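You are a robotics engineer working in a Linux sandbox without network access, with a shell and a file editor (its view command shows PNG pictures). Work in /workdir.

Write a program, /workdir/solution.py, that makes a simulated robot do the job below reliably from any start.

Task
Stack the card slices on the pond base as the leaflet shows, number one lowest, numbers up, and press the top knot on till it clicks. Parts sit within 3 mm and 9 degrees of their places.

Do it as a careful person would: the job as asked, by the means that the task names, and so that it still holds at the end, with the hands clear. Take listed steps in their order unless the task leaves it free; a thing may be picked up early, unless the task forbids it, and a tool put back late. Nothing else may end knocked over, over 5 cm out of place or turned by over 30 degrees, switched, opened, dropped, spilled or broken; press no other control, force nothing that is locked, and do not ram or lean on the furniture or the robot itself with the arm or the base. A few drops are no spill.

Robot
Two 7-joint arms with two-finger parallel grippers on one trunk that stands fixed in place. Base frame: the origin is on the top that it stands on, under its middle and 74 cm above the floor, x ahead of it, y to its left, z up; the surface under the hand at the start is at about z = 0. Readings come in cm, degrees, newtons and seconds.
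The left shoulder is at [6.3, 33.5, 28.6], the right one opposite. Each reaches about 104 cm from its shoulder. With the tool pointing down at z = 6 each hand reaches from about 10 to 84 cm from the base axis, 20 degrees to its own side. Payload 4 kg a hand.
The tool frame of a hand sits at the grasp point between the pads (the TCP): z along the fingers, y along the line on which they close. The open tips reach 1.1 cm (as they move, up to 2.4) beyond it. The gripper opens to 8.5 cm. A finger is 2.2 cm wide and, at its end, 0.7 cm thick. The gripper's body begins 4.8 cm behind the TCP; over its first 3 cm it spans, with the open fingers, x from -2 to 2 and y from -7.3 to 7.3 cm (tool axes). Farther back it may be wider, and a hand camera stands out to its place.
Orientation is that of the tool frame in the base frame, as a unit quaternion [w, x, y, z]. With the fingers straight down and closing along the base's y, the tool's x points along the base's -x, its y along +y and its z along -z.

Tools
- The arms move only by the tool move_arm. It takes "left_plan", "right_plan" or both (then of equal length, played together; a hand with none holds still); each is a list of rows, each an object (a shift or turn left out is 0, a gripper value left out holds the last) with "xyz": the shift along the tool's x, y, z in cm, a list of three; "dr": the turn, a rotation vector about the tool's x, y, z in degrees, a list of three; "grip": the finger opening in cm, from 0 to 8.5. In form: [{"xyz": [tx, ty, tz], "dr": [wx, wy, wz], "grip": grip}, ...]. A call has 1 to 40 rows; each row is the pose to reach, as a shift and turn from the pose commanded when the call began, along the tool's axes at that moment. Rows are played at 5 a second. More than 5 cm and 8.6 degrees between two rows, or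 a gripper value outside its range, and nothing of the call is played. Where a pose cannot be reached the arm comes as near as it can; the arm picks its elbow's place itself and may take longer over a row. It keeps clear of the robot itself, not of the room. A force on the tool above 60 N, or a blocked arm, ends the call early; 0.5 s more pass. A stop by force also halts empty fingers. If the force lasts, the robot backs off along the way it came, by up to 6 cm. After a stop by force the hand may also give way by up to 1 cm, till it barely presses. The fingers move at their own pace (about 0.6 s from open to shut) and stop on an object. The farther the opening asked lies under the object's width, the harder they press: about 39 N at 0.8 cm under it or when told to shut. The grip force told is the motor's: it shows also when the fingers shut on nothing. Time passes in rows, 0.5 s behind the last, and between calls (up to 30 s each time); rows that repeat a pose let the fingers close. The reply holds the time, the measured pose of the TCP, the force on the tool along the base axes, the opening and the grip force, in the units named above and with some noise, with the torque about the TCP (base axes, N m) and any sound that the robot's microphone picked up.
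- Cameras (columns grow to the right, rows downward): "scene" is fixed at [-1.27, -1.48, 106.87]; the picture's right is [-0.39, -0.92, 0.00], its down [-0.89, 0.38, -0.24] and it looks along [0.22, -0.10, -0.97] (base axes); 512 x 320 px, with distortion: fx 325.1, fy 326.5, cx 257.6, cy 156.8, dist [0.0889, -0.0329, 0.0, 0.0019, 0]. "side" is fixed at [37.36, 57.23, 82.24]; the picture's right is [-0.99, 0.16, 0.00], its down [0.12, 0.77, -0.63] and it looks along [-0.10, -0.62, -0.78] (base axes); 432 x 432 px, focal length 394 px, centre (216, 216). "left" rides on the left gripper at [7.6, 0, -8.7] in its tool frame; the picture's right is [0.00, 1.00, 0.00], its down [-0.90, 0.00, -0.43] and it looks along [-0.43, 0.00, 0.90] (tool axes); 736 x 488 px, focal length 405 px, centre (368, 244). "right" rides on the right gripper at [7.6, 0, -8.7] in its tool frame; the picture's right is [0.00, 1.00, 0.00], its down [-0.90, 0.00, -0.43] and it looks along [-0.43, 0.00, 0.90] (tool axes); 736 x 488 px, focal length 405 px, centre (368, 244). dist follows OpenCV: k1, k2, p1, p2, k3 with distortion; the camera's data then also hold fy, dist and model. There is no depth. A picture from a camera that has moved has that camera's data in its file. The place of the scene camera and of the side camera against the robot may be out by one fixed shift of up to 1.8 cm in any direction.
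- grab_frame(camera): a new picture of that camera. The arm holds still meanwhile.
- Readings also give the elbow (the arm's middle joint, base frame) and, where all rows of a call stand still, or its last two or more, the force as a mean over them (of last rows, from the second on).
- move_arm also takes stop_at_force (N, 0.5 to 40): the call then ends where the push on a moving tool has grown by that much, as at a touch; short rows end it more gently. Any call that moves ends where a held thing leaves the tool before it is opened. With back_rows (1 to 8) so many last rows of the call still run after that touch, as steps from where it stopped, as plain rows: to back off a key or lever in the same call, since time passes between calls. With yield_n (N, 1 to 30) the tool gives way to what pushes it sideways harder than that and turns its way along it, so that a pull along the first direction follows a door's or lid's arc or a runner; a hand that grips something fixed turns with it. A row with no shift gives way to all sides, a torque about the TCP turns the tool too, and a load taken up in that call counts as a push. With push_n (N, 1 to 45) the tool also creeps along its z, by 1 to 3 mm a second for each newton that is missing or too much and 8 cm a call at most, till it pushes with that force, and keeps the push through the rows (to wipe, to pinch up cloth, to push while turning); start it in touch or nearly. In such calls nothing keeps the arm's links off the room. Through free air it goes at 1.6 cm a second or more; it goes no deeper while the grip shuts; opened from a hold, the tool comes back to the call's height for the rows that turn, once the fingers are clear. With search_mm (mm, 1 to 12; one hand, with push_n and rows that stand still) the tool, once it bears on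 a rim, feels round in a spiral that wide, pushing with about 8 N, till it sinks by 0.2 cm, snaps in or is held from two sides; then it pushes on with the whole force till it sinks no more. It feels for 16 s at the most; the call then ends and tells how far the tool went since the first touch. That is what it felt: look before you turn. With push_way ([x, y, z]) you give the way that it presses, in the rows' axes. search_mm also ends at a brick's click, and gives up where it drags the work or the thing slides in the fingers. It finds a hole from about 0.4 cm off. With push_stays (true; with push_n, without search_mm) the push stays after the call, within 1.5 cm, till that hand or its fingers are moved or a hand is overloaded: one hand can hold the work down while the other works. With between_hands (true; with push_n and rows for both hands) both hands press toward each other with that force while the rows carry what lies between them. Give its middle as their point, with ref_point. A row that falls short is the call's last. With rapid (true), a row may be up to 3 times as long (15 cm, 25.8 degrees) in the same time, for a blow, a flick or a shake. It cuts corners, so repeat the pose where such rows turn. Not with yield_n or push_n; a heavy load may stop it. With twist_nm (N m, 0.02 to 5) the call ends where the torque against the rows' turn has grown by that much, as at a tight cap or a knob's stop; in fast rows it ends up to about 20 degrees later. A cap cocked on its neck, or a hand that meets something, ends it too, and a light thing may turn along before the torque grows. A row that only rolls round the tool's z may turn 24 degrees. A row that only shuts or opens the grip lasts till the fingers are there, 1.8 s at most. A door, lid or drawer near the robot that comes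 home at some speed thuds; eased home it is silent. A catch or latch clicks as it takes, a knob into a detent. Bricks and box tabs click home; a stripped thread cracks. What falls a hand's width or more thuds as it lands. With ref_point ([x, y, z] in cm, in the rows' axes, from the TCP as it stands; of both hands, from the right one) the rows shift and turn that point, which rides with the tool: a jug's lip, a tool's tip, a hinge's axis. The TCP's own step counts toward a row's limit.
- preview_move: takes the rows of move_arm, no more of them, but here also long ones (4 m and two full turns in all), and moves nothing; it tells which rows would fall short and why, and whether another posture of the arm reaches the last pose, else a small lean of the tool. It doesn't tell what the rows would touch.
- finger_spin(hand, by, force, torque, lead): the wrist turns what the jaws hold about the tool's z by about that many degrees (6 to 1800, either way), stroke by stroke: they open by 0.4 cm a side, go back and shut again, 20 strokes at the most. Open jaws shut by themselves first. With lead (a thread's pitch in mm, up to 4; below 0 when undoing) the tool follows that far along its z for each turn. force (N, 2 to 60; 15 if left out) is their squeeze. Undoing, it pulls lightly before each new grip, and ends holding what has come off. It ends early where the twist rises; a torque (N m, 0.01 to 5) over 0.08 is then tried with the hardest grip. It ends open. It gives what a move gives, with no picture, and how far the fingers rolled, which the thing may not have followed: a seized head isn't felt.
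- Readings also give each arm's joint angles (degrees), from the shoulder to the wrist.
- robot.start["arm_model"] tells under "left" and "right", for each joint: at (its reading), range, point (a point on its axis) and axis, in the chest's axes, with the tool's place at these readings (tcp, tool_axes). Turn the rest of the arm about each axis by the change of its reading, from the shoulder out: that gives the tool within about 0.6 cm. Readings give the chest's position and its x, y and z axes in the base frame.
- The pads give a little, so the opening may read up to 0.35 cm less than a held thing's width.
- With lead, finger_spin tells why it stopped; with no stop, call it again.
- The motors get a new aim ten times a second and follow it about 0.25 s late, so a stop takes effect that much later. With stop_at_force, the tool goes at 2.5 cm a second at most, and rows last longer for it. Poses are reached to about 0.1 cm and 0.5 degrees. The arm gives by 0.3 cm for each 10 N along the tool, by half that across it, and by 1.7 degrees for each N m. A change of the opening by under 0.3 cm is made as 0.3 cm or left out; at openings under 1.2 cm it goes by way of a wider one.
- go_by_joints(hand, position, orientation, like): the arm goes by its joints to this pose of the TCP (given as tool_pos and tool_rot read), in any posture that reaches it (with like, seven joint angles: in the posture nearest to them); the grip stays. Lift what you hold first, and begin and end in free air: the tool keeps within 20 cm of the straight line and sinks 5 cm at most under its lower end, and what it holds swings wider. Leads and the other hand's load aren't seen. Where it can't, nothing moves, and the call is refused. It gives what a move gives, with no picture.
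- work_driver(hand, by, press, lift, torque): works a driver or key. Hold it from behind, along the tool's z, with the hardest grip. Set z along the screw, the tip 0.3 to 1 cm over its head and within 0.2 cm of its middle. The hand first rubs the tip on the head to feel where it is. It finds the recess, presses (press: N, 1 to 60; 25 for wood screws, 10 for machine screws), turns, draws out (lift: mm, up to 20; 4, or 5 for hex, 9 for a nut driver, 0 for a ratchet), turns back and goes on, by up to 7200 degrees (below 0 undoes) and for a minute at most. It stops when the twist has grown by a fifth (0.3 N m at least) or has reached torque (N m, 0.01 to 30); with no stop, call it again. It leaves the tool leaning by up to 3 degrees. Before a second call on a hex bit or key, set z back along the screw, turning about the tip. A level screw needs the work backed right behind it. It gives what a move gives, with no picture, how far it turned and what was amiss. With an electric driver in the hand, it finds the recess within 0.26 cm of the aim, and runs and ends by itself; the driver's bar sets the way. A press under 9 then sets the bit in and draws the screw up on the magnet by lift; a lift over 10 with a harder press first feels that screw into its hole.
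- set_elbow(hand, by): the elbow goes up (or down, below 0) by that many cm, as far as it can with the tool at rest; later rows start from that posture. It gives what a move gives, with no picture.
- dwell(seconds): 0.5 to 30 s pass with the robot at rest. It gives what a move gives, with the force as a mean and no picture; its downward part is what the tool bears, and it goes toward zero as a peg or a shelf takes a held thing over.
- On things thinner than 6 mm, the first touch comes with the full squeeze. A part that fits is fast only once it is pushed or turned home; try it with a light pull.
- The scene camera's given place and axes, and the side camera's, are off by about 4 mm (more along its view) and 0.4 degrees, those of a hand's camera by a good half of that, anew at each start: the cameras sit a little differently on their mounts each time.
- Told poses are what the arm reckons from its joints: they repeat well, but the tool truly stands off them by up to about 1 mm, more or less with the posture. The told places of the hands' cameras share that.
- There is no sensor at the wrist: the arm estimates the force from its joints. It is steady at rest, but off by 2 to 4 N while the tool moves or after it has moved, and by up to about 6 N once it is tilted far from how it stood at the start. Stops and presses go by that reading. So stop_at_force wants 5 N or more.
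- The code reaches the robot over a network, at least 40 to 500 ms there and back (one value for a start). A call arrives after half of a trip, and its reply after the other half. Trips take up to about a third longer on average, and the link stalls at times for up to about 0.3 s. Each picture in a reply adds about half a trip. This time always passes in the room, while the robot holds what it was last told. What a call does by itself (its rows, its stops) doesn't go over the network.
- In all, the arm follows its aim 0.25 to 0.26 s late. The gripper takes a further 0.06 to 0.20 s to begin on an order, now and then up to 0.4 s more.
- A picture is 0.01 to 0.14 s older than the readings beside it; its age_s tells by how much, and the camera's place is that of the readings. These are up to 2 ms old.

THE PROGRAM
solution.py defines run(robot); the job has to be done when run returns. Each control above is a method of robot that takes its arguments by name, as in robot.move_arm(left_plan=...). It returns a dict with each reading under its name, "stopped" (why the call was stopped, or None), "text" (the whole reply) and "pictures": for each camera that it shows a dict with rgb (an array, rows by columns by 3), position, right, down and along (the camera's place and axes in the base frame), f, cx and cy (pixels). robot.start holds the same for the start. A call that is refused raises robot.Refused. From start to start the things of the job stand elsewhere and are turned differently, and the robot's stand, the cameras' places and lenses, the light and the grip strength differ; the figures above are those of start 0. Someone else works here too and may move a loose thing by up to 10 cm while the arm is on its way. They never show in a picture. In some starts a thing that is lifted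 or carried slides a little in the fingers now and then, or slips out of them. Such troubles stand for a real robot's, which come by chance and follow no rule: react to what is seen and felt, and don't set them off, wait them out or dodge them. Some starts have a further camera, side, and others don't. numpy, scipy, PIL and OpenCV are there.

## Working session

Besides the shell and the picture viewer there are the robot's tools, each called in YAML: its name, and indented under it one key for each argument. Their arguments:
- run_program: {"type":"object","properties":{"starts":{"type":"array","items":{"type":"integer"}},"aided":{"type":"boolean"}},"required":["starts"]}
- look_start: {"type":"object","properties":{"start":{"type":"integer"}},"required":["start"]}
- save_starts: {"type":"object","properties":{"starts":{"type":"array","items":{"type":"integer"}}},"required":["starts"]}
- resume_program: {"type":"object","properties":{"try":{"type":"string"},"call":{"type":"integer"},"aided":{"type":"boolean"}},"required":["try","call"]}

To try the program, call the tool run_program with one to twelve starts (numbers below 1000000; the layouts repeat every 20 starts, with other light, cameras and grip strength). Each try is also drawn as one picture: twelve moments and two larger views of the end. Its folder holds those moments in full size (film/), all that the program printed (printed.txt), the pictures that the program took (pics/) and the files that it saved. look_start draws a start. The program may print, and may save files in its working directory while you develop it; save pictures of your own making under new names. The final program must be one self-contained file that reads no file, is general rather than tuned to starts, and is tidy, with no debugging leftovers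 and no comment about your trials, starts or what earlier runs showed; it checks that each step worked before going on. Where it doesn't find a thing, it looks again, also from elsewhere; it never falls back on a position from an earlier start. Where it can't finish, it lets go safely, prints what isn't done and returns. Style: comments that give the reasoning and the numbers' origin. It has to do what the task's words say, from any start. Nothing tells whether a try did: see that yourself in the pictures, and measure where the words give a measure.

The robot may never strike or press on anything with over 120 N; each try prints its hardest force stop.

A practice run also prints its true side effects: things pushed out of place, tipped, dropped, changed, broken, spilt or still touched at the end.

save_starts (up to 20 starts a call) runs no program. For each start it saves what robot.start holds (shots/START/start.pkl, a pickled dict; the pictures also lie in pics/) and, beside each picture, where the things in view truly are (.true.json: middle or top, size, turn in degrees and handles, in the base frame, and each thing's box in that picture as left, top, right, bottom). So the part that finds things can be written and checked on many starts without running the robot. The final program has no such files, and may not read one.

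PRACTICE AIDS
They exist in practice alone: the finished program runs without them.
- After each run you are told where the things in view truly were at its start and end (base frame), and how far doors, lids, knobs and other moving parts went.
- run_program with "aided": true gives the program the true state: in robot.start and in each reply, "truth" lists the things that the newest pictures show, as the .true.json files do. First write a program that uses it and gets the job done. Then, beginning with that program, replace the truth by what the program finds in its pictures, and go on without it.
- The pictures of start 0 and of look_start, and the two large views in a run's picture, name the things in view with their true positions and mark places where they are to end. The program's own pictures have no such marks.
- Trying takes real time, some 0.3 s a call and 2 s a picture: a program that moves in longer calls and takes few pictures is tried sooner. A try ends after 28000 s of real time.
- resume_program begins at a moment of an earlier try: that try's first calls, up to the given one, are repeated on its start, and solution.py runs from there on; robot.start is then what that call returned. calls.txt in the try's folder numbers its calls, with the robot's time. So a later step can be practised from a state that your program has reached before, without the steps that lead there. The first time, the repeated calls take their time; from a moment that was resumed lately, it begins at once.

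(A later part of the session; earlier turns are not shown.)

```bash
cd /workdir; cat parts/60_arm.py parts/70_plan.py
```

```text
# --------------------------------------------------------------------------
# Moving an arm.
# --------------------------------------------------------------------------

UPPER_ARM, FOREARM, WRIST = 42.08, 31.43, 30.95  # from the arm model's joint axes
ROW_SHIFT, ROW_TURN = 4.5, 8.0                   # a row may have 5 cm and 8.6 degrees
OVER_POST = BOARD[2] + POND[2] + PEG_TOP + 3.0   # long ways are made above this height
TOUCH = 7.0                                      # N; the force reading is off by up to 4 N while the arm moves


class Setback(Exception):
    """A step did not work out."""


def lifted(T, by):
    return shift(z=by) @ T


def straight(start, goal, step=ROW_SHIFT):
    distance, angle = gap(start, goal)
    count = int(max(1, np.ceil(distance / step), np.ceil(angle / ROW_TURN)))
    return [between(start, goal, (i + 1) / count) for i in range(count)]


class Arm:
    def __init__(self, robot, side, world):
        self.robot, self.side, self.world = robot, side, world
        self.outward = 1 if side == "left" else -1
        model = robot.start["arm_model"][side]
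        self.limits = np.array(model["range"])
        self.signs = np.array([-self.outward, 1, self.outward, 1, self.outward, 1, self.outward])  # mirror images
        self.shoulder = np.array(robot.start["chest position"]) + [*model["point"][0][:2], 0]
        # Nearer the shoulder the upper arm would stand upright, and the elbow could swing out any way from there.
        self.park = hand_pose((47, 40 * self.outward, 42), 110 * self.outward)
        self.other = None
        self.load, self.held = None, None   # the number of the part in the hand and its pose in the tool frame
        self.sounds = ""                    # all that was heard
        self.mount = MOUNT
        self.bias = np.zeros(3)             # from the tool's reading to where the camera's data have it
        self.note(robot.start)
        self.at = self.real                 # the commanded pose, from which rows count

    def note(self, reply):
        w, x, y, z = reply[self.side + "_tool_rot"]
        self.real = pose(reply[self.side + "_tool_pos"] + self.bias, Rotation.from_quat([x, y, z, w]).as_matrix())
        self.joints = np.array(reply[self.side + "_joint angles"])
        self.opening = reply[self.side + "_opening"]
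        self.force = np.array(reply[self.side + "_contact_force"])  #DBG
        self.squeeze = reply[self.side + "_finger_force"]
        self.sounds += str(reply.get("heard") or "")

    def order(self, control, **arguments):
        try:
            reply = control(**arguments)
        except self.robot.Refused as refusal:
            raise Setback(f"the robot refused ({refusal})") from refusal
        self.note(reply)
        return reply

    def picture(self):
        return self.robot.grab_frame(camera=self.side)["pictures"][self.side]

    def look(self):
        view = View(self.picture(), self.mount, self.opening)
        change = (view.tool - self.real)[:3, 3] / 2  # by halves, as readings scatter by 0.2 mm
        self.bias, self.at, self.real = self.bias + change, pose(change) @ self.at, view.tool
        if self.load:
            view.hide([apply(view.tool @ self.held, s) for s in solids_of(self.load)])
        return view

    def posture(self, T):
        """The joint angles for a pose with the elbow straight up, or None if it is out of reach."""
        way = T[:3, 3] - WRIST * T[:3, 2] - self.shoulder
        length = np.linalg.norm(way)
        cos = (length**2 - UPPER_ARM**2 - FOREARM**2) / (2 * UPPER_ARM * FOREARM)
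        if abs(cos) >= 1:
            return None
        bend = np.arccos(cos)
        lean = np.arccos(way[2] / length) - np.arctan2(FOREARM * np.sin(bend), UPPER_ARM + FOREARM * cos)
        heading, lean, bend = np.degrees([np.arctan2(way[1], way[0]), lean, bend])
        M = (turn("z", heading) @ turn("y", lean + bend)).T @ T
        side = np.degrees(np.arctan2(M[1, 2], M[0, 2]))
        flex = tilt_of(M)
        roll = np.degrees(np.arctan2(M[0, 1] - M[1, 0], -M[0, 0] - M[1, 1]))  # of the fifth and last joint together
        if abs(side) > 90 and flex < 60:  # a nearly straight wrist bends backwards rather than turning round
            side, flex = wrap(side + 180), -flex
        q = np.r_[heading, lean, 0, bend, side, flex, roll - side] * self.signs
        return q if (q[:6] > self.limits[:6, 0] + 2).all() and (q[:6] < self.limits[:6, 1] - 2).all() else None

    def chain(self, q):
        """The frames of the elbow, the wrist and the tool at these joint angles."""
        a = q * self.signs
        elbow = pose(self.shoulder) @ turn("z", a[0]) @ turn("y", a[1]) @ turn("z", a[2]) @ shift(z=UPPER_ARM)
        wrist = elbow @ turn("y", a[3]) @ shift(z=FOREARM)
        return elbow, wrist, wrist @ turn("z", a[4]) @ turn("y", a[5]) @ turn("z", a[6] + 180) @ shift(z=WRIST)

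    def strain(self, T):
        """A cost for nearing a joint's limit or a straight wrist, where the arm follows badly."""
        q = self.posture(T)
        if q is None:
            return np.inf
        # With a straight wrist the fifth and last joints share one axis, and the elbow makes up for it.
        roll = abs(q[6] + q[4] * np.interp(abs(q[5]), (10, 25), (1, 0)))
        if max(roll, abs(q[6] + q[4])) > 165:
            return np.inf
        return 0.1 * (max(roll - 125, 0) + max(abs(q[4]) - 80, 0) + 0.6 * max(25 - q[5], 0) + max(q[5] - 100, 0)
                      + 3 * max(q[3] - 136, 0) + max(35 - q[3], 0))

    def bulk(self, q):
        """The arm as a row of balls."""
        elbow, wrist, tool = self.chain(q)
        links = [self.shoulder, elbow[:3, 3], wrist[:3, 3], apply(tool, (0, 0, -10))]
        return np.concatenate([balls(np.linspace(a, b, 12), 6.0) for a, b in zip(links, links[1:])]
                              + [balls(apply(tool, [(0, 0, -3), (5, 0, -11)]), 8.0)])

    def obstacles(self, but=None):
        return Obstacles(self.world, self.other.bulk(self.other.joints), but or self.load)

    def polar(self, T):
        """A pose as the wrist's bearing and distance from the shoulder, the TCP's height, and a lean and roll."""
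        x, y, _ = T[:3, 3] - WRIST * T[:3, 2] - self.shoulder
        bearing = np.degrees(np.arctan2(y, x))
        M = turn("z", -bearing) @ T @ turn("x", 180)
        lean = unit(np.cross(UP, M[:3, 2])) * np.radians(tilt_of(M))
        return np.r_[bearing, np.hypot(x, y), T[2, 3], lean[:2], yaw_of(rotation(-lean) @ M[:3, :3])]

    def swing(self, start, goal, bulge):
        """Rows that swing about the shoulder, so that the wrist keeps its distance and doesn't wind up."""
        first, last = self.polar(start), self.polar(goal)
        rows, before = [start], start
        for share in np.linspace(0, 1, 160)[1:]:
            bearing, distance, height, x, y, roll = first + share * (last - first)
            distance += bulge * np.sin(np.pi * share)
            T = (pose(self.shoulder) @ turn("z", bearing) @ pose((distance, 0, 0), rotation((x, y, 0)))
                 @ turn("z", roll) @ turn("x", 180) @ shift(z=WRIST))
            T[2, 3] = height
            distance, angle = gap(rows[-1], T)
            if distance > ROW_SHIFT or angle > ROW_TURN:
                rows.append(before)
            before = T
        return rows[1:] + [goal]

    def route(self, start, goal, hand, obstacles):
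        """Rows from start to goal that keep the hand clear, or None: straight if it is near, else up and over."""
        def room(T):
            return min(obstacles.room(hand, T), obstacles.air(hand, T))

        distance, angle = gap(start, goal)
        ways = [straight(start, goal)] if distance < 14 and angle < 35 else []
        for extra, bulge in ((0, 0), (0, 7), (0, -7), (6, 0), (14, 0), (14, 7), (14, -7)):
            top, over = (lifted(T, max(OVER_POST + extra - hand.lowest(T), 0.01)) for T in (start, goal))
            ways.append(straight(start, top) + self.swing(top, over, bulge) + straight(over, goal))
        needed = min(1.0, 0.7 * room(start), 0.7 * room(goal)) - 0.05
        for rows in ways:
            steps = [T for a, b in zip([start] + rows, rows) for T in straight(a, b, 2.3)]
            if all(self.posture(T) is not None and room(T) >= needed for T in steps):
                return rows
        return None

    def plan_of(self, poses):
        moves = [inv(self.at) @ T for T in poses]
        return [{"xyz": D[:3, 3].tolist(), "dr": np.degrees(rotvec(D[:3, :3])).tolist()} for D in moves]

    def reaches(self, poses):
        """Ask the robot, which also knows where it would meet itself."""
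        picked = np.unique(np.linspace(0, len(poses) - 1, 40).round().astype(int))
        try:
            reply = self.robot.preview_move(**{self.side + "_plan": self.plan_of([poses[i] for i in picked])})
        except self.robot.Refused:
            return False
        return "fall short" not in reply["text"]

    def play(self, poses, grip=None, **options):
        """Go through these poses, in as many calls as it takes. Gives the last reply."""
        while True:
            count = 1
            while count < min(40, len(poses)) and gap(self.at, poses[count])[1] < 160:
                count += 1
            plan = self.plan_of(poses[:count])
            if grip is not None:
                plan[0]["grip"] = float(np.clip(grip, 0, FULL_OPEN))
            reply = self.order(self.robot.move_arm, **{self.side + "_plan": plan}, **options)
            distance, angle = gap(self.real, poses[count - 1])
            # Each move ends about 0.5 mm off at random, so the reading only nudges what is known to be commanded.
            arrived = not reply["stopped"] and distance < 0.4 and angle < 1.5
            self.at = between(poses[count - 1], self.real, 0.2) if arrived else self.real
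            if self.load and (self.squeeze < 3 or "left the tool" in (reply["stopped"] or "")):
                self.load = None
                raise Setback("it slipped out of the fingers")
            if reply["stopped"] or count == len(poses):
                return reply
            poses = straight(self.at, poses[count]) + poses[count + 1:]

    def move(self, poses, grip=None):
        """A move through free air, which has to arrive."""
        reply = self.play(poses, grip)
        distance, angle = gap(self.at, poses[-1])
        if reply["stopped"] or distance > 1.0 or angle > 3:
            raise Setback(f"the {self.side} hand did not arrive ({reply['stopped'] or 'it fell short'})")

    def feel(self, goal, step=0.5):
        """Go slowly until the hand arrives or meets something. Gives the distance that is left."""
        self.play(straight(self.at, goal, step) + [goal], stop_at_force=TOUCH)
        return gap(self.real, goal)[0]

    def travel(self, goal, grip=None):
        hand = Hand(max(self.opening, grip or 0), self.load, self.held)
        rows = self.route(self.at, goal, hand, self.obstacles())
        if rows is None:
            raise Setback(f"the {self.side} hand has no free way")
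        self.move(rows, grip)

    def rise(self, by, step=2.0):
        self.move(straight(self.at, lifted(self.at, by), step))

    def downwards(self):
        """In the tool's axes."""
        return (-self.at[2, :3]).tolist()

    def set_grip(self, opening):
        self.play([self.at], opening)

    def elbow_off(self, wanted):
        return gap(self.chain(self.joints)[0], self.chain(wanted)[0])[0]

    def raise_elbow(self):
        """The plans count on an elbow that is up, but it drifts as the arm moves, and a wall is near."""
        wanted = self.posture(self.at)
        if wanted is not None and self.elbow_off(wanted) > 9:
            with contextlib.suppress(Setback):
                self.order(self.robot.set_elbow, hand=self.side, by=20)
                self.at = self.real

    def untwist(self):
        """Bring an arm that is in another posture into the usual one. The hand swings, so it must be high up."""
        goal = self.at if self.posture(self.at) is not None else hand_pose(self.at[:3, 3], 25 * self.outward)
        wanted = self.posture(goal)
        if wanted is not None and (self.elbow_off(wanted) > 12 or abs(self.joints - wanted).max() > 60):
            x, y, z, w = Rotation.from_matrix(goal[:3, :3]).as_quat()
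            with contextlib.suppress(Setback):
                self.order(self.robot.go_by_joints, hand=self.side, position=goal[:3, 3].tolist(),
                           orientation=[w, x, y, z], like=wanted.tolist())
                self.at = self.real

    def retire(self):
        if gap(self.at, self.park)[0] > 2:
            self.travel(self.park)
            self.raise_elbow()
            self.untwist()

# --------------------------------------------------------------------------
# Choosing a grasp that works both where a part lies and where it has to go.
# --------------------------------------------------------------------------

HOVER, LOOK = 5.0, 13.0   # distances from which the hand looks at a part before it takes it
RELEASE = 0.9             # how much wider than a part the fingers open to let it go
STEEPEST = 62.0           # the smallest disc falls flat from a tilt under 90 - atan(1 / 3) = 71 degrees


class Grasp:
    """The tool's pose in a part's frame, the width between the pads and a cost for how poorly it holds."""

    def __init__(self, tool, width, cost=0.0, exact=True):
        self.tool, self.width, self.cost = tool, width, cost
        self.exact = exact  # else it only serves to lay the part down somewhere better


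def pitched(pitch, width):
    """The tool pitched about the closing line, camera upwards, with the pads' lowest corners at height 0.

    A pitched pad reaches deep only near that corner, so the line of touch (x = 0) is put there.
    """
    side, inset = (1 if pitch >= 0 else -1), np.interp(abs(pitch), (0, 10, 20, 45, 70), (PAD_HALF, 0.8, 0.5, 0, -0.5))
    return shift(side * inset) @ turn("y", pitch) @ DOWN @ shift(side * PAD_HALF, 0, -tip_reach(width))


def slice_grasps(number, T):
    """Slices are taken by their edge where they are widest; anywhere else the fingers would squeeze them out."""
    upper = inv(T) @ face_up(T)
    up = (T @ upper)[2, :3]
    if number in BODY:
        headings, width = (0, 180), 2 * BODY[number][2]
    else:
        level = np.degrees(np.arctan2(up[1], up[0]))  # closing along the line that it leans about
        headings, width = [*range(0, 360, 15), level, level + 180], 2 * DISC[number]
    for heading in headings:
        frame = upper @ shift(*middle_of(number)) @ turn("z", heading)
        slope = np.degrees(np.arcsin((T @ frame)[2, 1]))
        # A pad must not rest on an eye, which stands 38 degrees off the beak's line.
        cost = 4 * (number == EYES and 7 < abs(wrap(2 * heading)) / 2 < 70)
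        for roll in [0] + ([-slope / 2, -0.75 * slope, -slope] if abs(slope) > 6 else []):
            sin, cos = abs(np.sin(np.radians(roll))), np.cos(np.radians(roll))
            across = width * cos + THICK * sin
            # Pitched farther with the camera down, the hand would see the slice edge on.
            for pitch in (-30, -20, -10, 0, 10, 20, 30, 40, 50, 55, 60, 65):
                for bite in (0.82, 0.62, 0.42):  # how far down the wall the pads reach
                    tool = frame @ turn("x", roll) @ shift(z=THICK / 2 - bite - width / 2 * sin) @ pitched(pitch, across)
                    yield Grasp(tool, across, cost + 0.06 * abs(pitch) + 0.4 * abs(roll) + 14 * (0.82 - bite),
                                exact=T[2, 2] > 0 and abs(roll) < 8 and bite > 0.5)


def knot_grasps(T):
    """The knot is taken across its barrel, with the pads clear of its foot; failing that, any way."""
    reach, barrel = tip_reach(2 * KNOT_RADIUS), np.outer(np.linspace(0, KNOT_SHOULDER, 15), UP)
    up = np.degrees(np.arctan2(T[2, 1], T[2, 0]))
    pad = np.array([(-PAD_HALF, 0, reach), (PAD_HALF, 0, reach)])
    for round_it in ((0, -15, 15, -30, 30) if tilt_of(T) > 30 else range(0, 360, 30)):
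        for slant in range(0, 101, 10):  # between the fingers and the knot's axis
            for flip in (0, 180):
                axes = turn("y", slant) @ DOWN @ turn("z", flip)
                for beyond in (0.7, 0.5):  # how far the pads pass the knot's axis
                    corners = apply(axes, pad)
                    place = shift(-beyond - corners[:, 0].min() if slant else 0, 0, 0.2 - corners[:, 2].min())
                    tool = turn("z", up + round_it) @ place @ axes
                    line = apply(inv(tool), barrel)
                    touch = KNOT_SHOULDER * np.mean((abs(line[:, 0]) < PAD_HALF - 0.1) & (line[:, 2] < reach - 0.1))
                    if touch > 0.4:
                        yield Grasp(tool, 2 * KNOT_RADIUS, 5 * (1.2 - touch) + 0.02 * slant + 5 * (0.7 - beyond))
    for yaw in range(0, 360, 15):
        frame = inv(T) @ pose(centre_of(KNOT, T)) @ turn("z", yaw)
        skew, width = abs(frame[2, 1]), np.ptp(apply(inv(frame), knot_solid())[:, 1])  # skew 1: from end to end
        for pitch in (0, -15, 15, -30, 30, 45):
            for beyond in (0.65, 0.4):
                cost = 25 * skew * (1 - skew) + 3 * skew + 0.06 * abs(pitch) + 10 * (0.65 - beyond)
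                yield Grasp(frame @ shift(z=-beyond) @ pitched(pitch, width), width, cost, exact=False)


def seat_targets(number, world):
    """For a grasp, the poses on the post as (cost, pose). The knot is round and may sit any way round."""
    seats = [(0, world.seat(number) @ turn("z", yaw)) for yaw in (range(0, 360, 15) if number == KNOT else [0])]
    return lambda grasp: seats


def rest_targets(number, world):
    """For a grasp, the poses in which to let the part go on the most open spot of the board.

    A slice that lay face down is stood on its edge and a little beyond, so that it falls face up.
    """
    spots = apply(world.board, table_grid(BOARD[2], 0.5, (-8, 8, -26, 26)).reshape(-1, 3))
    things = [apply(T, SKIN[n][::5]) for n, T in world.parts.items() if n != number] + [apply(world.base, POND_RIM)]
    room = np.linalg.norm(spots[:, None, :2] - np.concatenate(things)[:, :2], axis=-1).min(1)
    spot = spots[np.argmax(np.minimum(room, 12) - 0.1 * np.linalg.norm(spots - world.base[:3, 3], axis=1))]

    def targets(grasp):
        found = []
        for pitch in range(-70, 71, 5):
            T = hand_pose((0, 0, 0), 0, pitch) @ inv(grasp.tool)
            tilt = min(tilt_of(T), abs(tilt_of(T) - 90)) if number == KNOT else tilt_of(T)
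            if tilt < STEEPEST:
                T = pose(-centre_of(number, T)) @ T
                bottom = apply(T, SKIN[number])[:, 2].min()
                drop = max(bottom - hand_of(grasp.width).lowest(T @ grasp.tool), 0) + 0.1
                found += [(0.1 * tilt + 2 * drop + 0.03 * abs(pitch), pose(spot + (drop - bottom) * UP) @ turn("z", yaw) @ T)
                          for yaw in range(0, 360, 30) if drop < 4]
        return sorted(found, key=lambda target: target[0])
    return targets


class Plan:
    def __init__(self, arm, grasp, opening):
        self.arm, self.grasp, self.opening = arm, grasp, opening
        self.target = self.way = None


def backed(T, by):
    return T @ shift(z=-by)


def over_post(T, part):
    """The hand's pose T, lifted till a part that it holds at that pose is higher than the post."""
    return lifted(T, max(OVER_POST - part[2, 3], 0))


def lift_for(T, world):
    """How far a part is first lifted: a little, or clear of the post if it is on it or close by."""
    return max(OVER_POST - T[2, 3], HOVER) if np.linalg.norm((T - world.base)[:2, 3]) < 5 else HOVER


def pose_cost(arm, obstacles, hands, T, others):
    """A cost for having the hand at T and at the other poses on its way; infinite if it can't be there."""
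    cost = max(arm.strain(P) for P in [T] + others)
    if cost == np.inf or min(obstacles.air(hand, T) for hand in hands) < 0.08:
        return np.inf
    room = min(obstacles.room(hands[0], P) for P in [T] + others)
    return cost + 4 * max(0.9 - room, 0) + 15 * max(0.45 - room, 0) if room > 0.1 else np.inf


def pick_cost(plan, number, T, obstacles):
    pick, hands = T @ plan.grasp.tool, (hand_of(plan.opening), hand_of(plan.grasp.width))
    cost = pose_cost(plan.arm, obstacles, hands, pick, [backed(pick, HOVER), backed(pick, LOOK), lifted(pick, LOOK)])
    return cost if cost < np.inf and hands[0].room(pick, balls(apply(T, SKIN[number]))) > 0.15 else np.inf


def best_target(arm, obstacles, grasp, targets):
    """The cost and pose of the best of the targets, each (cost, pose), for a part held like this."""
    best, hands = (np.inf, None), (hand_of(grasp.width + RELEASE), hand_of(grasp.width))
    for cost, T in targets:
        if cost < best[0]:
            # If a finger tip lands first, the part drops the last 2 mm.
            cost += pose_cost(arm, obstacles, hands, lifted(T @ grasp.tool, 0.2), [over_post(T @ grasp.tool, T)])
            if cost < best[0]:
                best = (cost, T)
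    return best


def plans(number, targets, exact, arms, world):
    """Ways to take a loose part to one of its targets, the best first."""
    T = world.parts[number]
    grasps = [g for g in (knot_grasps(T) if number == KNOT else slice_grasps(number, T)) if g.exact or not exact]
    obstacles = {arm: Obstacles(world, arm.other.bulk(arm.other.posture(arm.other.park)), number) for arm in arms}
    queue = []
    for arm in arms:
        for grasp in grasps:
            pick = T @ grasp.tool
            if pick[2, 2] < -0.35:  # the hand comes from above
                # Other things equal, the nearer arm, and a hand that need not turn far.
                cost = grasp.cost - 0.03 * arm.outward * T[1, 3] + 0.005 * gap(arm.at, pick)[1]
                for slack, extra in ((1.6, 0), (0.7, 2)):
                    queue.append((cost + extra, len(queue), Plan(arm, grasp, min(grasp.width + slack, FULL_OPEN))))
    heapq.heapify(queue)
    while queue:  # the costs that take long to work out are added only to plans that still lead
        cost, index, plan = heapq.heappop(queue)
        arm, grasp = plan.arm, plan.grasp
        if plan.target is None:
            cost += pick_cost(plan, number, T, obstacles[arm])
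            if cost < np.inf:
                extra, plan.target = best_target(arm, obstacles[arm], grasp, targets(grasp))
                if plan.target is not None:
                    heapq.heappush(queue, (cost + extra, index, plan))
            continue
        pick, place = T @ grasp.tool, plan.target @ grasp.tool
        there = arm.route(arm.at, backed(pick, LOOK), hand_of(max(plan.opening, arm.opening)), obstacles[arm])
        on = there and arm.route(lifted(pick, lift_for(T, world)), over_post(place, plan.target),
                                 Hand(grasp.width, number, inv(grasp.tool)), obstacles[arm])
        if on:
            plan.way = there + straight(there[-1], pick) + on + straight(on[-1], place)
            yield plan


def drags(number, arms, world):
    """Ways to draw a part into the open with the shut fingers on its top, as (arm, from, to), the best first."""
    T, obstacles = world.parts[number], {arm: arm.obstacles(number) for arm in arms}
    skin, middle = apply(T, SKIN[number]), centre_of(number, T)
    top = np.r_[middle[:2], skin[np.linalg.norm(skin[:, :2] - middle[:2], axis=1) < 1.3, 2].max()]
    near = np.r_[obstacles[arms[0]].things, obstacles[arms[0]].steps]
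    near = near[(near[:, 2] > skin[:, 2].min() + 0.4) & (near[:, 2] - near[:, 3] < top[2] + 4)]

    def openness(way):
        rooms = [np.min(np.linalg.norm(skin[::3, None, :2] + share * way[:2] - near[:, :2], axis=-1) - near[:, 3])
                 for share in np.linspace(0.2, 1, 5)]
        return np.minimum(rooms, 4).mean() - 0.05 * np.linalg.norm(middle + way - world.board[:3, 3])

    way, options = max(ring(5, 5, n=16), key=openness), []
    for arm, yaw, pitch in itertools.product(arms, range(0, 360, 30), (0, -20, 20, 40)):
        start = pose(top) @ turn("z", yaw) @ pitched(pitch, 0)
        end = pose(way) @ start
        cost = pose_cost(arm, obstacles[arm], [hand_of(0)], start, [end, backed(start, HOVER), backed(end, LOOK)])
        options.append((cost + 0.1 * abs(pitch) - 0.03 * arm.outward * top[1], arm, start, end))
    return [option[1:] for option in sorted(options, key=lambda option: option[0]) if option[0] < np.inf]
```

```bash
cd /workdir; cat parts/80_job.py
```

```text
# --------------------------------------------------------------------------
# The job.
# --------------------------------------------------------------------------

SURVEY_HEIGHT = 34.0   # well over the leaflet, whose place isn't known at first
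SQUEEZE = 1.3          # the fingers press hardest from 0.8 cm under a thing's width
MOST_STEPS = 24        # for one part; it takes 2 if all goes well, and 8 if it is dropped and lands face down


class GiveUp(Exception):
    """The job can't be finished."""


def name_of(number):
    return "the top knot" if number == KNOT else f"slice {number}"


def spun_like(T, other):
    """The round knot's pose T, turned about its own axis to be most like another."""
    x = (inv(T) @ other)[:2, :2]
    return T @ turn("z", np.degrees(np.arctan2(x[1, 0] - x[0, 1], x[0, 0] + x[1, 1])))


class Job:
    def __init__(self, robot):
        self.world = World()
        left, right = self.arms = [Arm(robot, side, self.world) for side in ("left", "right")]
        left.other, right.other = right, left
        self.arm = left       # the one that works; the other waits out of its way
        self.trust = {}       # how sure each loose part's pose is
        self.sighted = None   # the arm and the hand's pose for which the post's place was last measured
        self.misses = 0       # failed tries to put on the part that is held
        self.clicked = False

    def use(self, arm):
        self.arm = arm.other
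        arm.other.retire()
        self.arm = arm

    # ---- Looking about.

    def lookouts(self):
        """Arms and poses from which to see the table; the first four show all of it."""
        for x, ys, turned in ((33, (42, 12), 0), (42, (24, 0), 50), (24, (18, -4), -30), (42, (42,), -40)):
            for arm in self.arms:
                for y in ys:
                    yield arm, hand_pose((x, y * arm.outward, SURVEY_HEIGHT), (90 + turned) * arm.outward, 8)

    def visit(self, arm, T):
        """Bring an open hand to a lookout, if it can get there."""
        try:
            self.use(arm)
            arm.travel(T, FULL_OPEN)
            return True
        except Setback:
            return False

    def get_ready(self):
        for arm in self.arms:
            arm.play(straight(arm.at, lifted(arm.at, max(SURVEY_HEIGHT - arm.at[2, 3], 0))), FULL_OPEN)
        for arm in sorted(self.arms, key=lambda arm: -arm.outward * arm.at[1, 3]):
            arm.untwist()
            with contextlib.suppress(Setback):
                arm.retire()

    def survey(self):
        """Calibrate the cameras and find the board, the leaflet, the base and the loose parts."""
        world, pictures, mounts = self.world, [], {arm: [] for arm in self.arms}
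        for arm, T in self.lookouts():
            if not self.visit(arm, T):
                continue
            pictures.append((arm, arm.picture(), arm.opening))
            mounts[arm].append(camera_mount(*pictures[-1][1:]))
            arm.mount = max(mounts[arm], key=lambda entry: entry[1])[0]
            if len(pictures) < 4 or not all(mounts.values()):
                continue
            views = [View(picture, arm.mount, opening) for arm, picture, opening in pictures]
            board, base = find_board(views), find_base(views, world.stack)
            leaflet = None if board is None else find_leaflet(views, board)
            if base is not None and leaflet is not None:
                world.board, world.leaflet, world.base = board, leaflet, base
                for view in views:
                    self.study(self.masked(view))
                dbg_world(self)  #DBG
                return
        raise GiveUp("the pond base, its board or the leaflet was not found")

    def masked(self, view):
        """A view in which the posts and the leaflet, with its pictures of the parts, are not looked at."""
        world = self.world
        view.hide([apply(world.base, s) for s in post_solids()] + [apply(world.leaflet, leaflet_solid())])
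        return view

    def look(self):
        return self.masked(self.arm.look())

    def study(self, view):
        """Bring the loose parts up to date with a picture. Gives the numbers of those that it shows."""
        world = self.world
        self.trust = {number: min(trust, 0.95) for number, trust in self.trust.items()}  # things may have been moved
        found = find_slices(view, SLICES[world.stack:], world)
        seen = [number for number in found if self.accept(view, number, *found[number])]
        knot = find_knot(view, world)
        return seen + [KNOT] * bool(knot and self.accept(view, KNOT, *knot))

    def accept(self, view, number, merit, T):
        """Take a finding for true unless a surer one speaks against it. Near pictures count more."""
        parts, middle = self.world.parts, centre_of(number, T)
        trust = merit + 0.005 * view.scale(middle)
        rivals = [n for n, P in parts.items() if np.linalg.norm(centre_of(n, P) - middle) < 1.5]
        if any(self.trust[n] > trust for n in rivals) or (number in parts and trust < min(self.trust[number], 0.85)):
            return number in rivals
        for n in rivals:
            del parts[n]
        parts[number], self.trust[number] = T, trust
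        return True

    def check_post(self, number, views):
        """Whether these views show the part on the post. It counts as stacked only if it is right down."""
        world, seat = self.world, self.world.seat(number)
        T = find_on_post(views, number, world)
        dbg_post(self, number, T)  #DBG
        if T is None:
            return False
        seated = T[2, 3] - seat[2, 3] < 0.3 and (self.clicked if number == KNOT else gap(seat, T)[1] < 6)
        if seated:
            world.stack = number
        else:
            world.parts[number], self.trust[number] = T, 1.0
        return True

    def search(self, number):
        """Find a part that fell or was moved: under the hand, on the post, then from ever farther lookouts."""
        world, near = self.world, self.arm.at[:3, 3]
        self.arm.set_grip(FULL_OPEN)
        if number in self.study(self.look()) and self.trust[number] > 0.9:
            return
        stops = sorted(self.lookouts(), key=lambda entry: np.linalg.norm(entry[1][:3, 3] - near))
        stops.insert(0 if np.linalg.norm((near - world.post_top())[:2]) < 10 else 4, None)
        for stop in stops:
            if stop is None:
                upright = hand_pose(world.post_top(), 90 * self.arm.outward)
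                views = [self.masked(view) for view in self.sights(upright)]
                if self.check_post(number, views):
                    return
            else:
                views = [self.look()] if self.visit(*stop) else []
            if any([number in self.study(view) for view in views]) and self.trust[number] > 0.8:
                return
        if number not in world.parts:
            raise GiveUp(f"{name_of(number)} was not found")

    # ---- Measuring where the post is.

    def sights(self, place):
        """Pictures of the post from both sides, with the hand turned much as at that place."""
        arm, top, views = self.arm, self.world.post_top(), []
        upright = pose(rot=rotation(unit(np.cross(place[:3, 2], -UP)) * np.radians(180 - tilt_of(place)))) @ place
        hand, obstacles = Hand(arm.opening, arm.load, arm.held), arm.obstacles()
        for side in sorted((6, -6), key=lambda side: side * (arm.at[:3, 3] - top) @ place[:3, 1]):
            for share, aside in itertools.product((0, 0.3, 0.6, 1), (1, 0.6)):
                rot = between(place, upright, share)[:3, :3]
                # In the camera's frame the post's top is to stand beside the fingers, and 6 cm beyond them.
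                T = pose(top - rot @ apply(MOUNT, (aside * side, -1.5, 19)), rot)
                rows = arm.strain(T) < 5 and arm.route(arm.at, T, hand, obstacles)
                if rows and arm.reaches(rows):
                    arm.move(rows)
                    views.append(arm.look())
                    break
        return views

    def sight(self, place):
        """A hole has 0.4 mm of play, and an arm is off by 1 mm or more. So measure with the arm as it will stand."""
        world = self.world
        if self.sighted and self.sighted[0] is self.arm and gap(self.sighted[1], place)[1] < 25:
            return
        views = self.sights(place)
        found = fit(base_edges(world.stack), world.base, views, (0.3, 0.3, 0.1, 0.1, 0.1, 1.0), 0.4, 8, pivot=PEG_TOP * UP)
        dbg_base(self, found)  #DBG
        if quality(found) < 0.5:
            if not self.arm.load:
                self.survey()
            raise Setback("the post is not seen where it was")
        world.base, self.sighted = found.pose, (self.arm, place)

    # ---- Taking a part.

    def choose(self, number):
        """A plan that ends on the post or, failing that, on a spot where the part can be taken afresh; or None."""
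        for targets, exact in ((seat_targets, True), (rest_targets, False)):
            for plan in itertools.islice(plans(number, targets(number, self.world), exact, self.arms, self.world), 12):
                self.use(plan.arm)
                if plan.arm.reaches(plan.way):
                    dbg_plan(self, number, plan, exact)  #DBG
                    return plan
                print("  refused by preview", plan.arm.side, plan.grasp.cost)  #DBG
        return None

    def refit(self, number, views):
        """A loose part's pose from near pictures, with its merit."""
        T, pivot = self.world.parts[number], middle_of(number)
        if number == KNOT:
            found = fit(knot_edges, T, views, (0.3, 0.3, 0.3, 8.0, 8.0, 8.0), 0.2, pivot=pivot)
        else:
            found = fit_slice(views, T, number, reach=0.25)
        return found.pose, merit_of(found, number, views, self.world)

    def approach(self, number, plan):
        """Bring open fingers round a part, looking on the way, for somebody may move it. Tells whether they got there."""
        world, arm, tool, views = self.world, self.arm, plan.grasp.tool, []
        for distance in (LOOK, HOVER):
            before = world.parts[number]
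            arm.travel(backed(before @ tool, distance), plan.opening)
            if distance == LOOK:
                arm.raise_elbow()
            views.append(self.look())
            T, merit = self.refit(number, views)
            dbg_part(self, number, T, merit)  #DBG
            if merit < 0.7:
                del world.parts[number]
            self.study(views[-1])
            if merit < 0.7:
                return False
            T = spun_like(T, before) if number == KNOT else T
            world.parts[number], self.trust[number] = T, merit + 0.1
            moved, turned = gap(before @ tool, T @ tool)
            if moved > 1.5 or turned > 12 or pick_cost(plan, number, T, arm.obstacles(number)) == np.inf:
                print("  replan", merit, moved, turned)  #DBG
                return False
        left = arm.feel(T @ tool)
        found = fit(edges_in_hand(number), T, [self.look()], (0.15, 0.15, 0.05, 2.0, 2.0, 3.0), 0.25, pivot=middle_of(number))
        dbg_part(self, number, found.pose, quality(found))  #DBG
        if left < 0.3 and quality(found) > 0.55 and gap(found.pose @ tool, T @ tool)[0] < 0.4:
            world.parts[number] = found.pose
            return True
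        print("  backing off", left)  #DBG
        del world.parts[number]
        arm.move(straight(arm.at, backed(arm.at, LOOK)))
        return False

    def take(self, number):
        world, plan = self.world, self.choose(number)
        if plan is None:
            self.drag(number)
            return
        arm, grasp = self.arm, plan.grasp
        if world.on_post(plan.target):
            self.sight(plan.target @ grasp.tool)  # now, so that the part is carried no longer than need be
        if number not in world.parts or not self.approach(number, plan):
            return
        T = world.parts.pop(number)
        arm.set_grip(grasp.width - SQUEEZE)
        print("  grip", number, "width %.2f opening %.2f" % (grasp.width, arm.opening), arm.squeeze, arm.force)  #DBG
        if arm.squeeze < 3 or abs(arm.opening - grasp.width) > 0.7:
            raise Setback("the fingers did not close on it")
        arm.load, arm.held = number, inv(arm.real) @ T
        self.misses = 0 if world.on_post(plan.target) else 3
        arm.rise(lift_for(T, world), 1.7)
        self.weigh_up()

    def weigh_up(self):
        """Measure how the part sits between the fingers, where it may have slid."""
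        arm = self.arm
        found = find_in_hand(arm.look().from_tool(), arm.load, arm.held)
        dbg_held(self, arm, found)  #DBG
        if quality(found) < 0.6:
            self.misses = 3
            raise Setback("it is not made out between the fingers")
        arm.held = found.pose

    def drag(self, number):
        """Draw a part that no hand can take to where there is more room."""
        for arm, start, end in drags(number, self.arms, self.world)[:8]:
            self.use(arm)
            rows = arm.route(arm.at, backed(start, HOVER), hand_of(arm.opening), arm.obstacles())
            if rows and arm.reaches(rows + [start, end]):
                print("  drag", arm.side, start[:3, 3], end[:3, 3])  #DBG
                arm.move(rows, 0)
                del self.world.parts[number]
                arm.feel(lifted(start, -0.6))
                arm.play(straight(arm.at, pose((end - start)[:3, 3]) @ arm.at, 0.4), push_n=6, push_way=arm.downwards())
                print("  dragged", arm.real[:3, 3], arm.force)  #DBG
                arm.play(straight(arm.at, backed(arm.at, LOOK)))
                return
        raise GiveUp(f"no hand can get at {name_of(number)}")

    # ---- Putting it down.

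    def target_for(self, targets):
        """The best of the targets for the part as it is held, or None."""
        arm = self.arm
        grasp = Grasp(inv(arm.held), arm.opening)
        return best_target(arm, arm.obstacles(), grasp, targets(grasp))[1]

    def let_go(self):
        self.arm.load = None
        self.arm.set_grip(self.arm.opening + RELEASE)

    def lay_down(self):
        arm = self.arm
        target = self.target_for(rest_targets(arm.load, self.world))
        if target is None:
            raise Setback("there is no room to lay it down")
        place = target @ inv(arm.held)
        print("  lay down", target[:3, 3], "tilt %.0f lean %.0f" % (tilt_of(target), 180 - tilt_of(place)))  #DBG
        arm.travel(lifted(place, 2))
        arm.feel(place)
        self.let_go()
        arm.move(straight(arm.at, backed(arm.at, LOOK), 2.0))

    def line_up(self, number):
        """Bring the held part just over the post's tip. Gives the hand's pose at the seat, or None if it can't get there."""
        world, arm = self.world, self.arm
        seat = self.target_for(seat_targets(number, world))
        if seat is None:
            return None
        self.sight(seat @ inv(arm.held))
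        seat = spun_like(world.seat(number), seat) if number == KNOT else world.seat(number)
        above = world.post_top()[2] - seat[2, 3] + 0.8
        arm.travel(lifted(seat @ inv(arm.held), above + 1.5))
        self.weigh_up()
        seat = spun_like(seat, arm.at @ arm.held) if number == KNOT else seat
        if self.target_for(lambda grasp: [(0, seat)]) is None:
            return None
        place = seat @ inv(arm.held)
        arm.move(straight(arm.at, lifted(place, above)))
        dbg_thread(self, arm, lifted(place, above))  #DBG
        return place

    def thread(self, place):
        """Guide a slice down the post to its seat; let go of early, it would tip and jam."""
        left = self.arm.feel(place)
        print("  thread left %.2f" % left, self.arm.force, "off", (self.arm.real - place)[:3, 3])  #DBG
        return left < 0.6

    def press(self, place):
        """Push the knot down till it clicks. If it lands beside the peg, the hand feels round for it."""
        arm = self.arm
        arm.sounds = ""
        left = arm.feel(place, 0.2)
        print("  knot left %.2f" % left, (arm.real - place)[:3, 3], arm.force)  #DBG
        try:
            for force in (12, 20, 30):  # push fits take 6 to 30 N
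                if "snap" not in arm.sounds:
                    search = {"search_mm": 4} if (arm.real - place)[2, 3] > 0.6 else {}
                    arm.play([arm.at] * 8, push_n=force, push_way=arm.downwards(), **search)
                    print("  push", force, search, (arm.real - place)[:3, 3], arm.force, arm.sounds)  #DBG
        finally:
            self.clicked = "snap" in arm.sounds
        return self.clicked

    def put_on(self, number):
        arm = self.arm
        place = self.line_up(number) if self.misses < 3 else None
        if place is None:
            self.lay_down()
        elif self.press(place) if number == KNOT else self.thread(place):
            self.let_go()
            arm.play(straight(arm.at, lifted(arm.at, 6), 2.0))
            self.check_post(number, [self.look()])
        else:
            raise Setback("it caught on the post")

    # ---- The whole.

    def recover(self):
        """After a setback: let go of what is not held properly and get the hand up, straight off the post."""
        arm = self.arm
        self.sighted, self.misses = None, self.misses + 1
        with contextlib.suppress(Setback):
            if not arm.load and arm.squeeze > 3:
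                self.let_go()
            arm.rise(max(OVER_POST - Hand(arm.opening, arm.load, arm.held).lowest(arm.at), 0))

    def add(self, number):
        """Get the next part onto the post, doing at each step what its present state calls for."""
        self.sighted = None
        for _ in range(MOST_STEPS):
            try:
                if self.arm.load:
                    self.put_on(number)
                elif number in self.world.parts:
                    self.take(number)
                else:
                    self.search(number)
            except Setback as setback:
                print(f"{name_of(number)}: {setback}; trying again")
                self.recover()
            if self.world.stack == number:
                return
        raise GiveUp(f"{name_of(number)} would not go on")

    def clear_hands(self):
        """Lay down what is still held, and take both hands well away from the work."""
        with contextlib.suppress(Setback):
            if self.arm.load:
                self.lay_down()
        with contextlib.suppress(Setback):
            if self.arm.load:
                self.arm.feel(lifted(self.arm.at, -self.arm.at[2, 3]))
                self.let_go()
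        self.recover()
        for arm in (self.arm.other, self.arm):
            with contextlib.suppress(Setback):
                arm.retire()


def run(robot):
    job = Job(robot)
    try:
        job.get_ready()
        job.survey()
        for number in PARTS:
            job.add(number)
        print("Done: all twelve slices are stacked and the top knot has clicked.")
    except (GiveUp, Setback) as trouble:
        print(f"Stopped, since {trouble}. Not put on: {', '.join(map(name_of, PARTS[job.world.stack:]))}.")
    finally:
        job.clear_hands()
```

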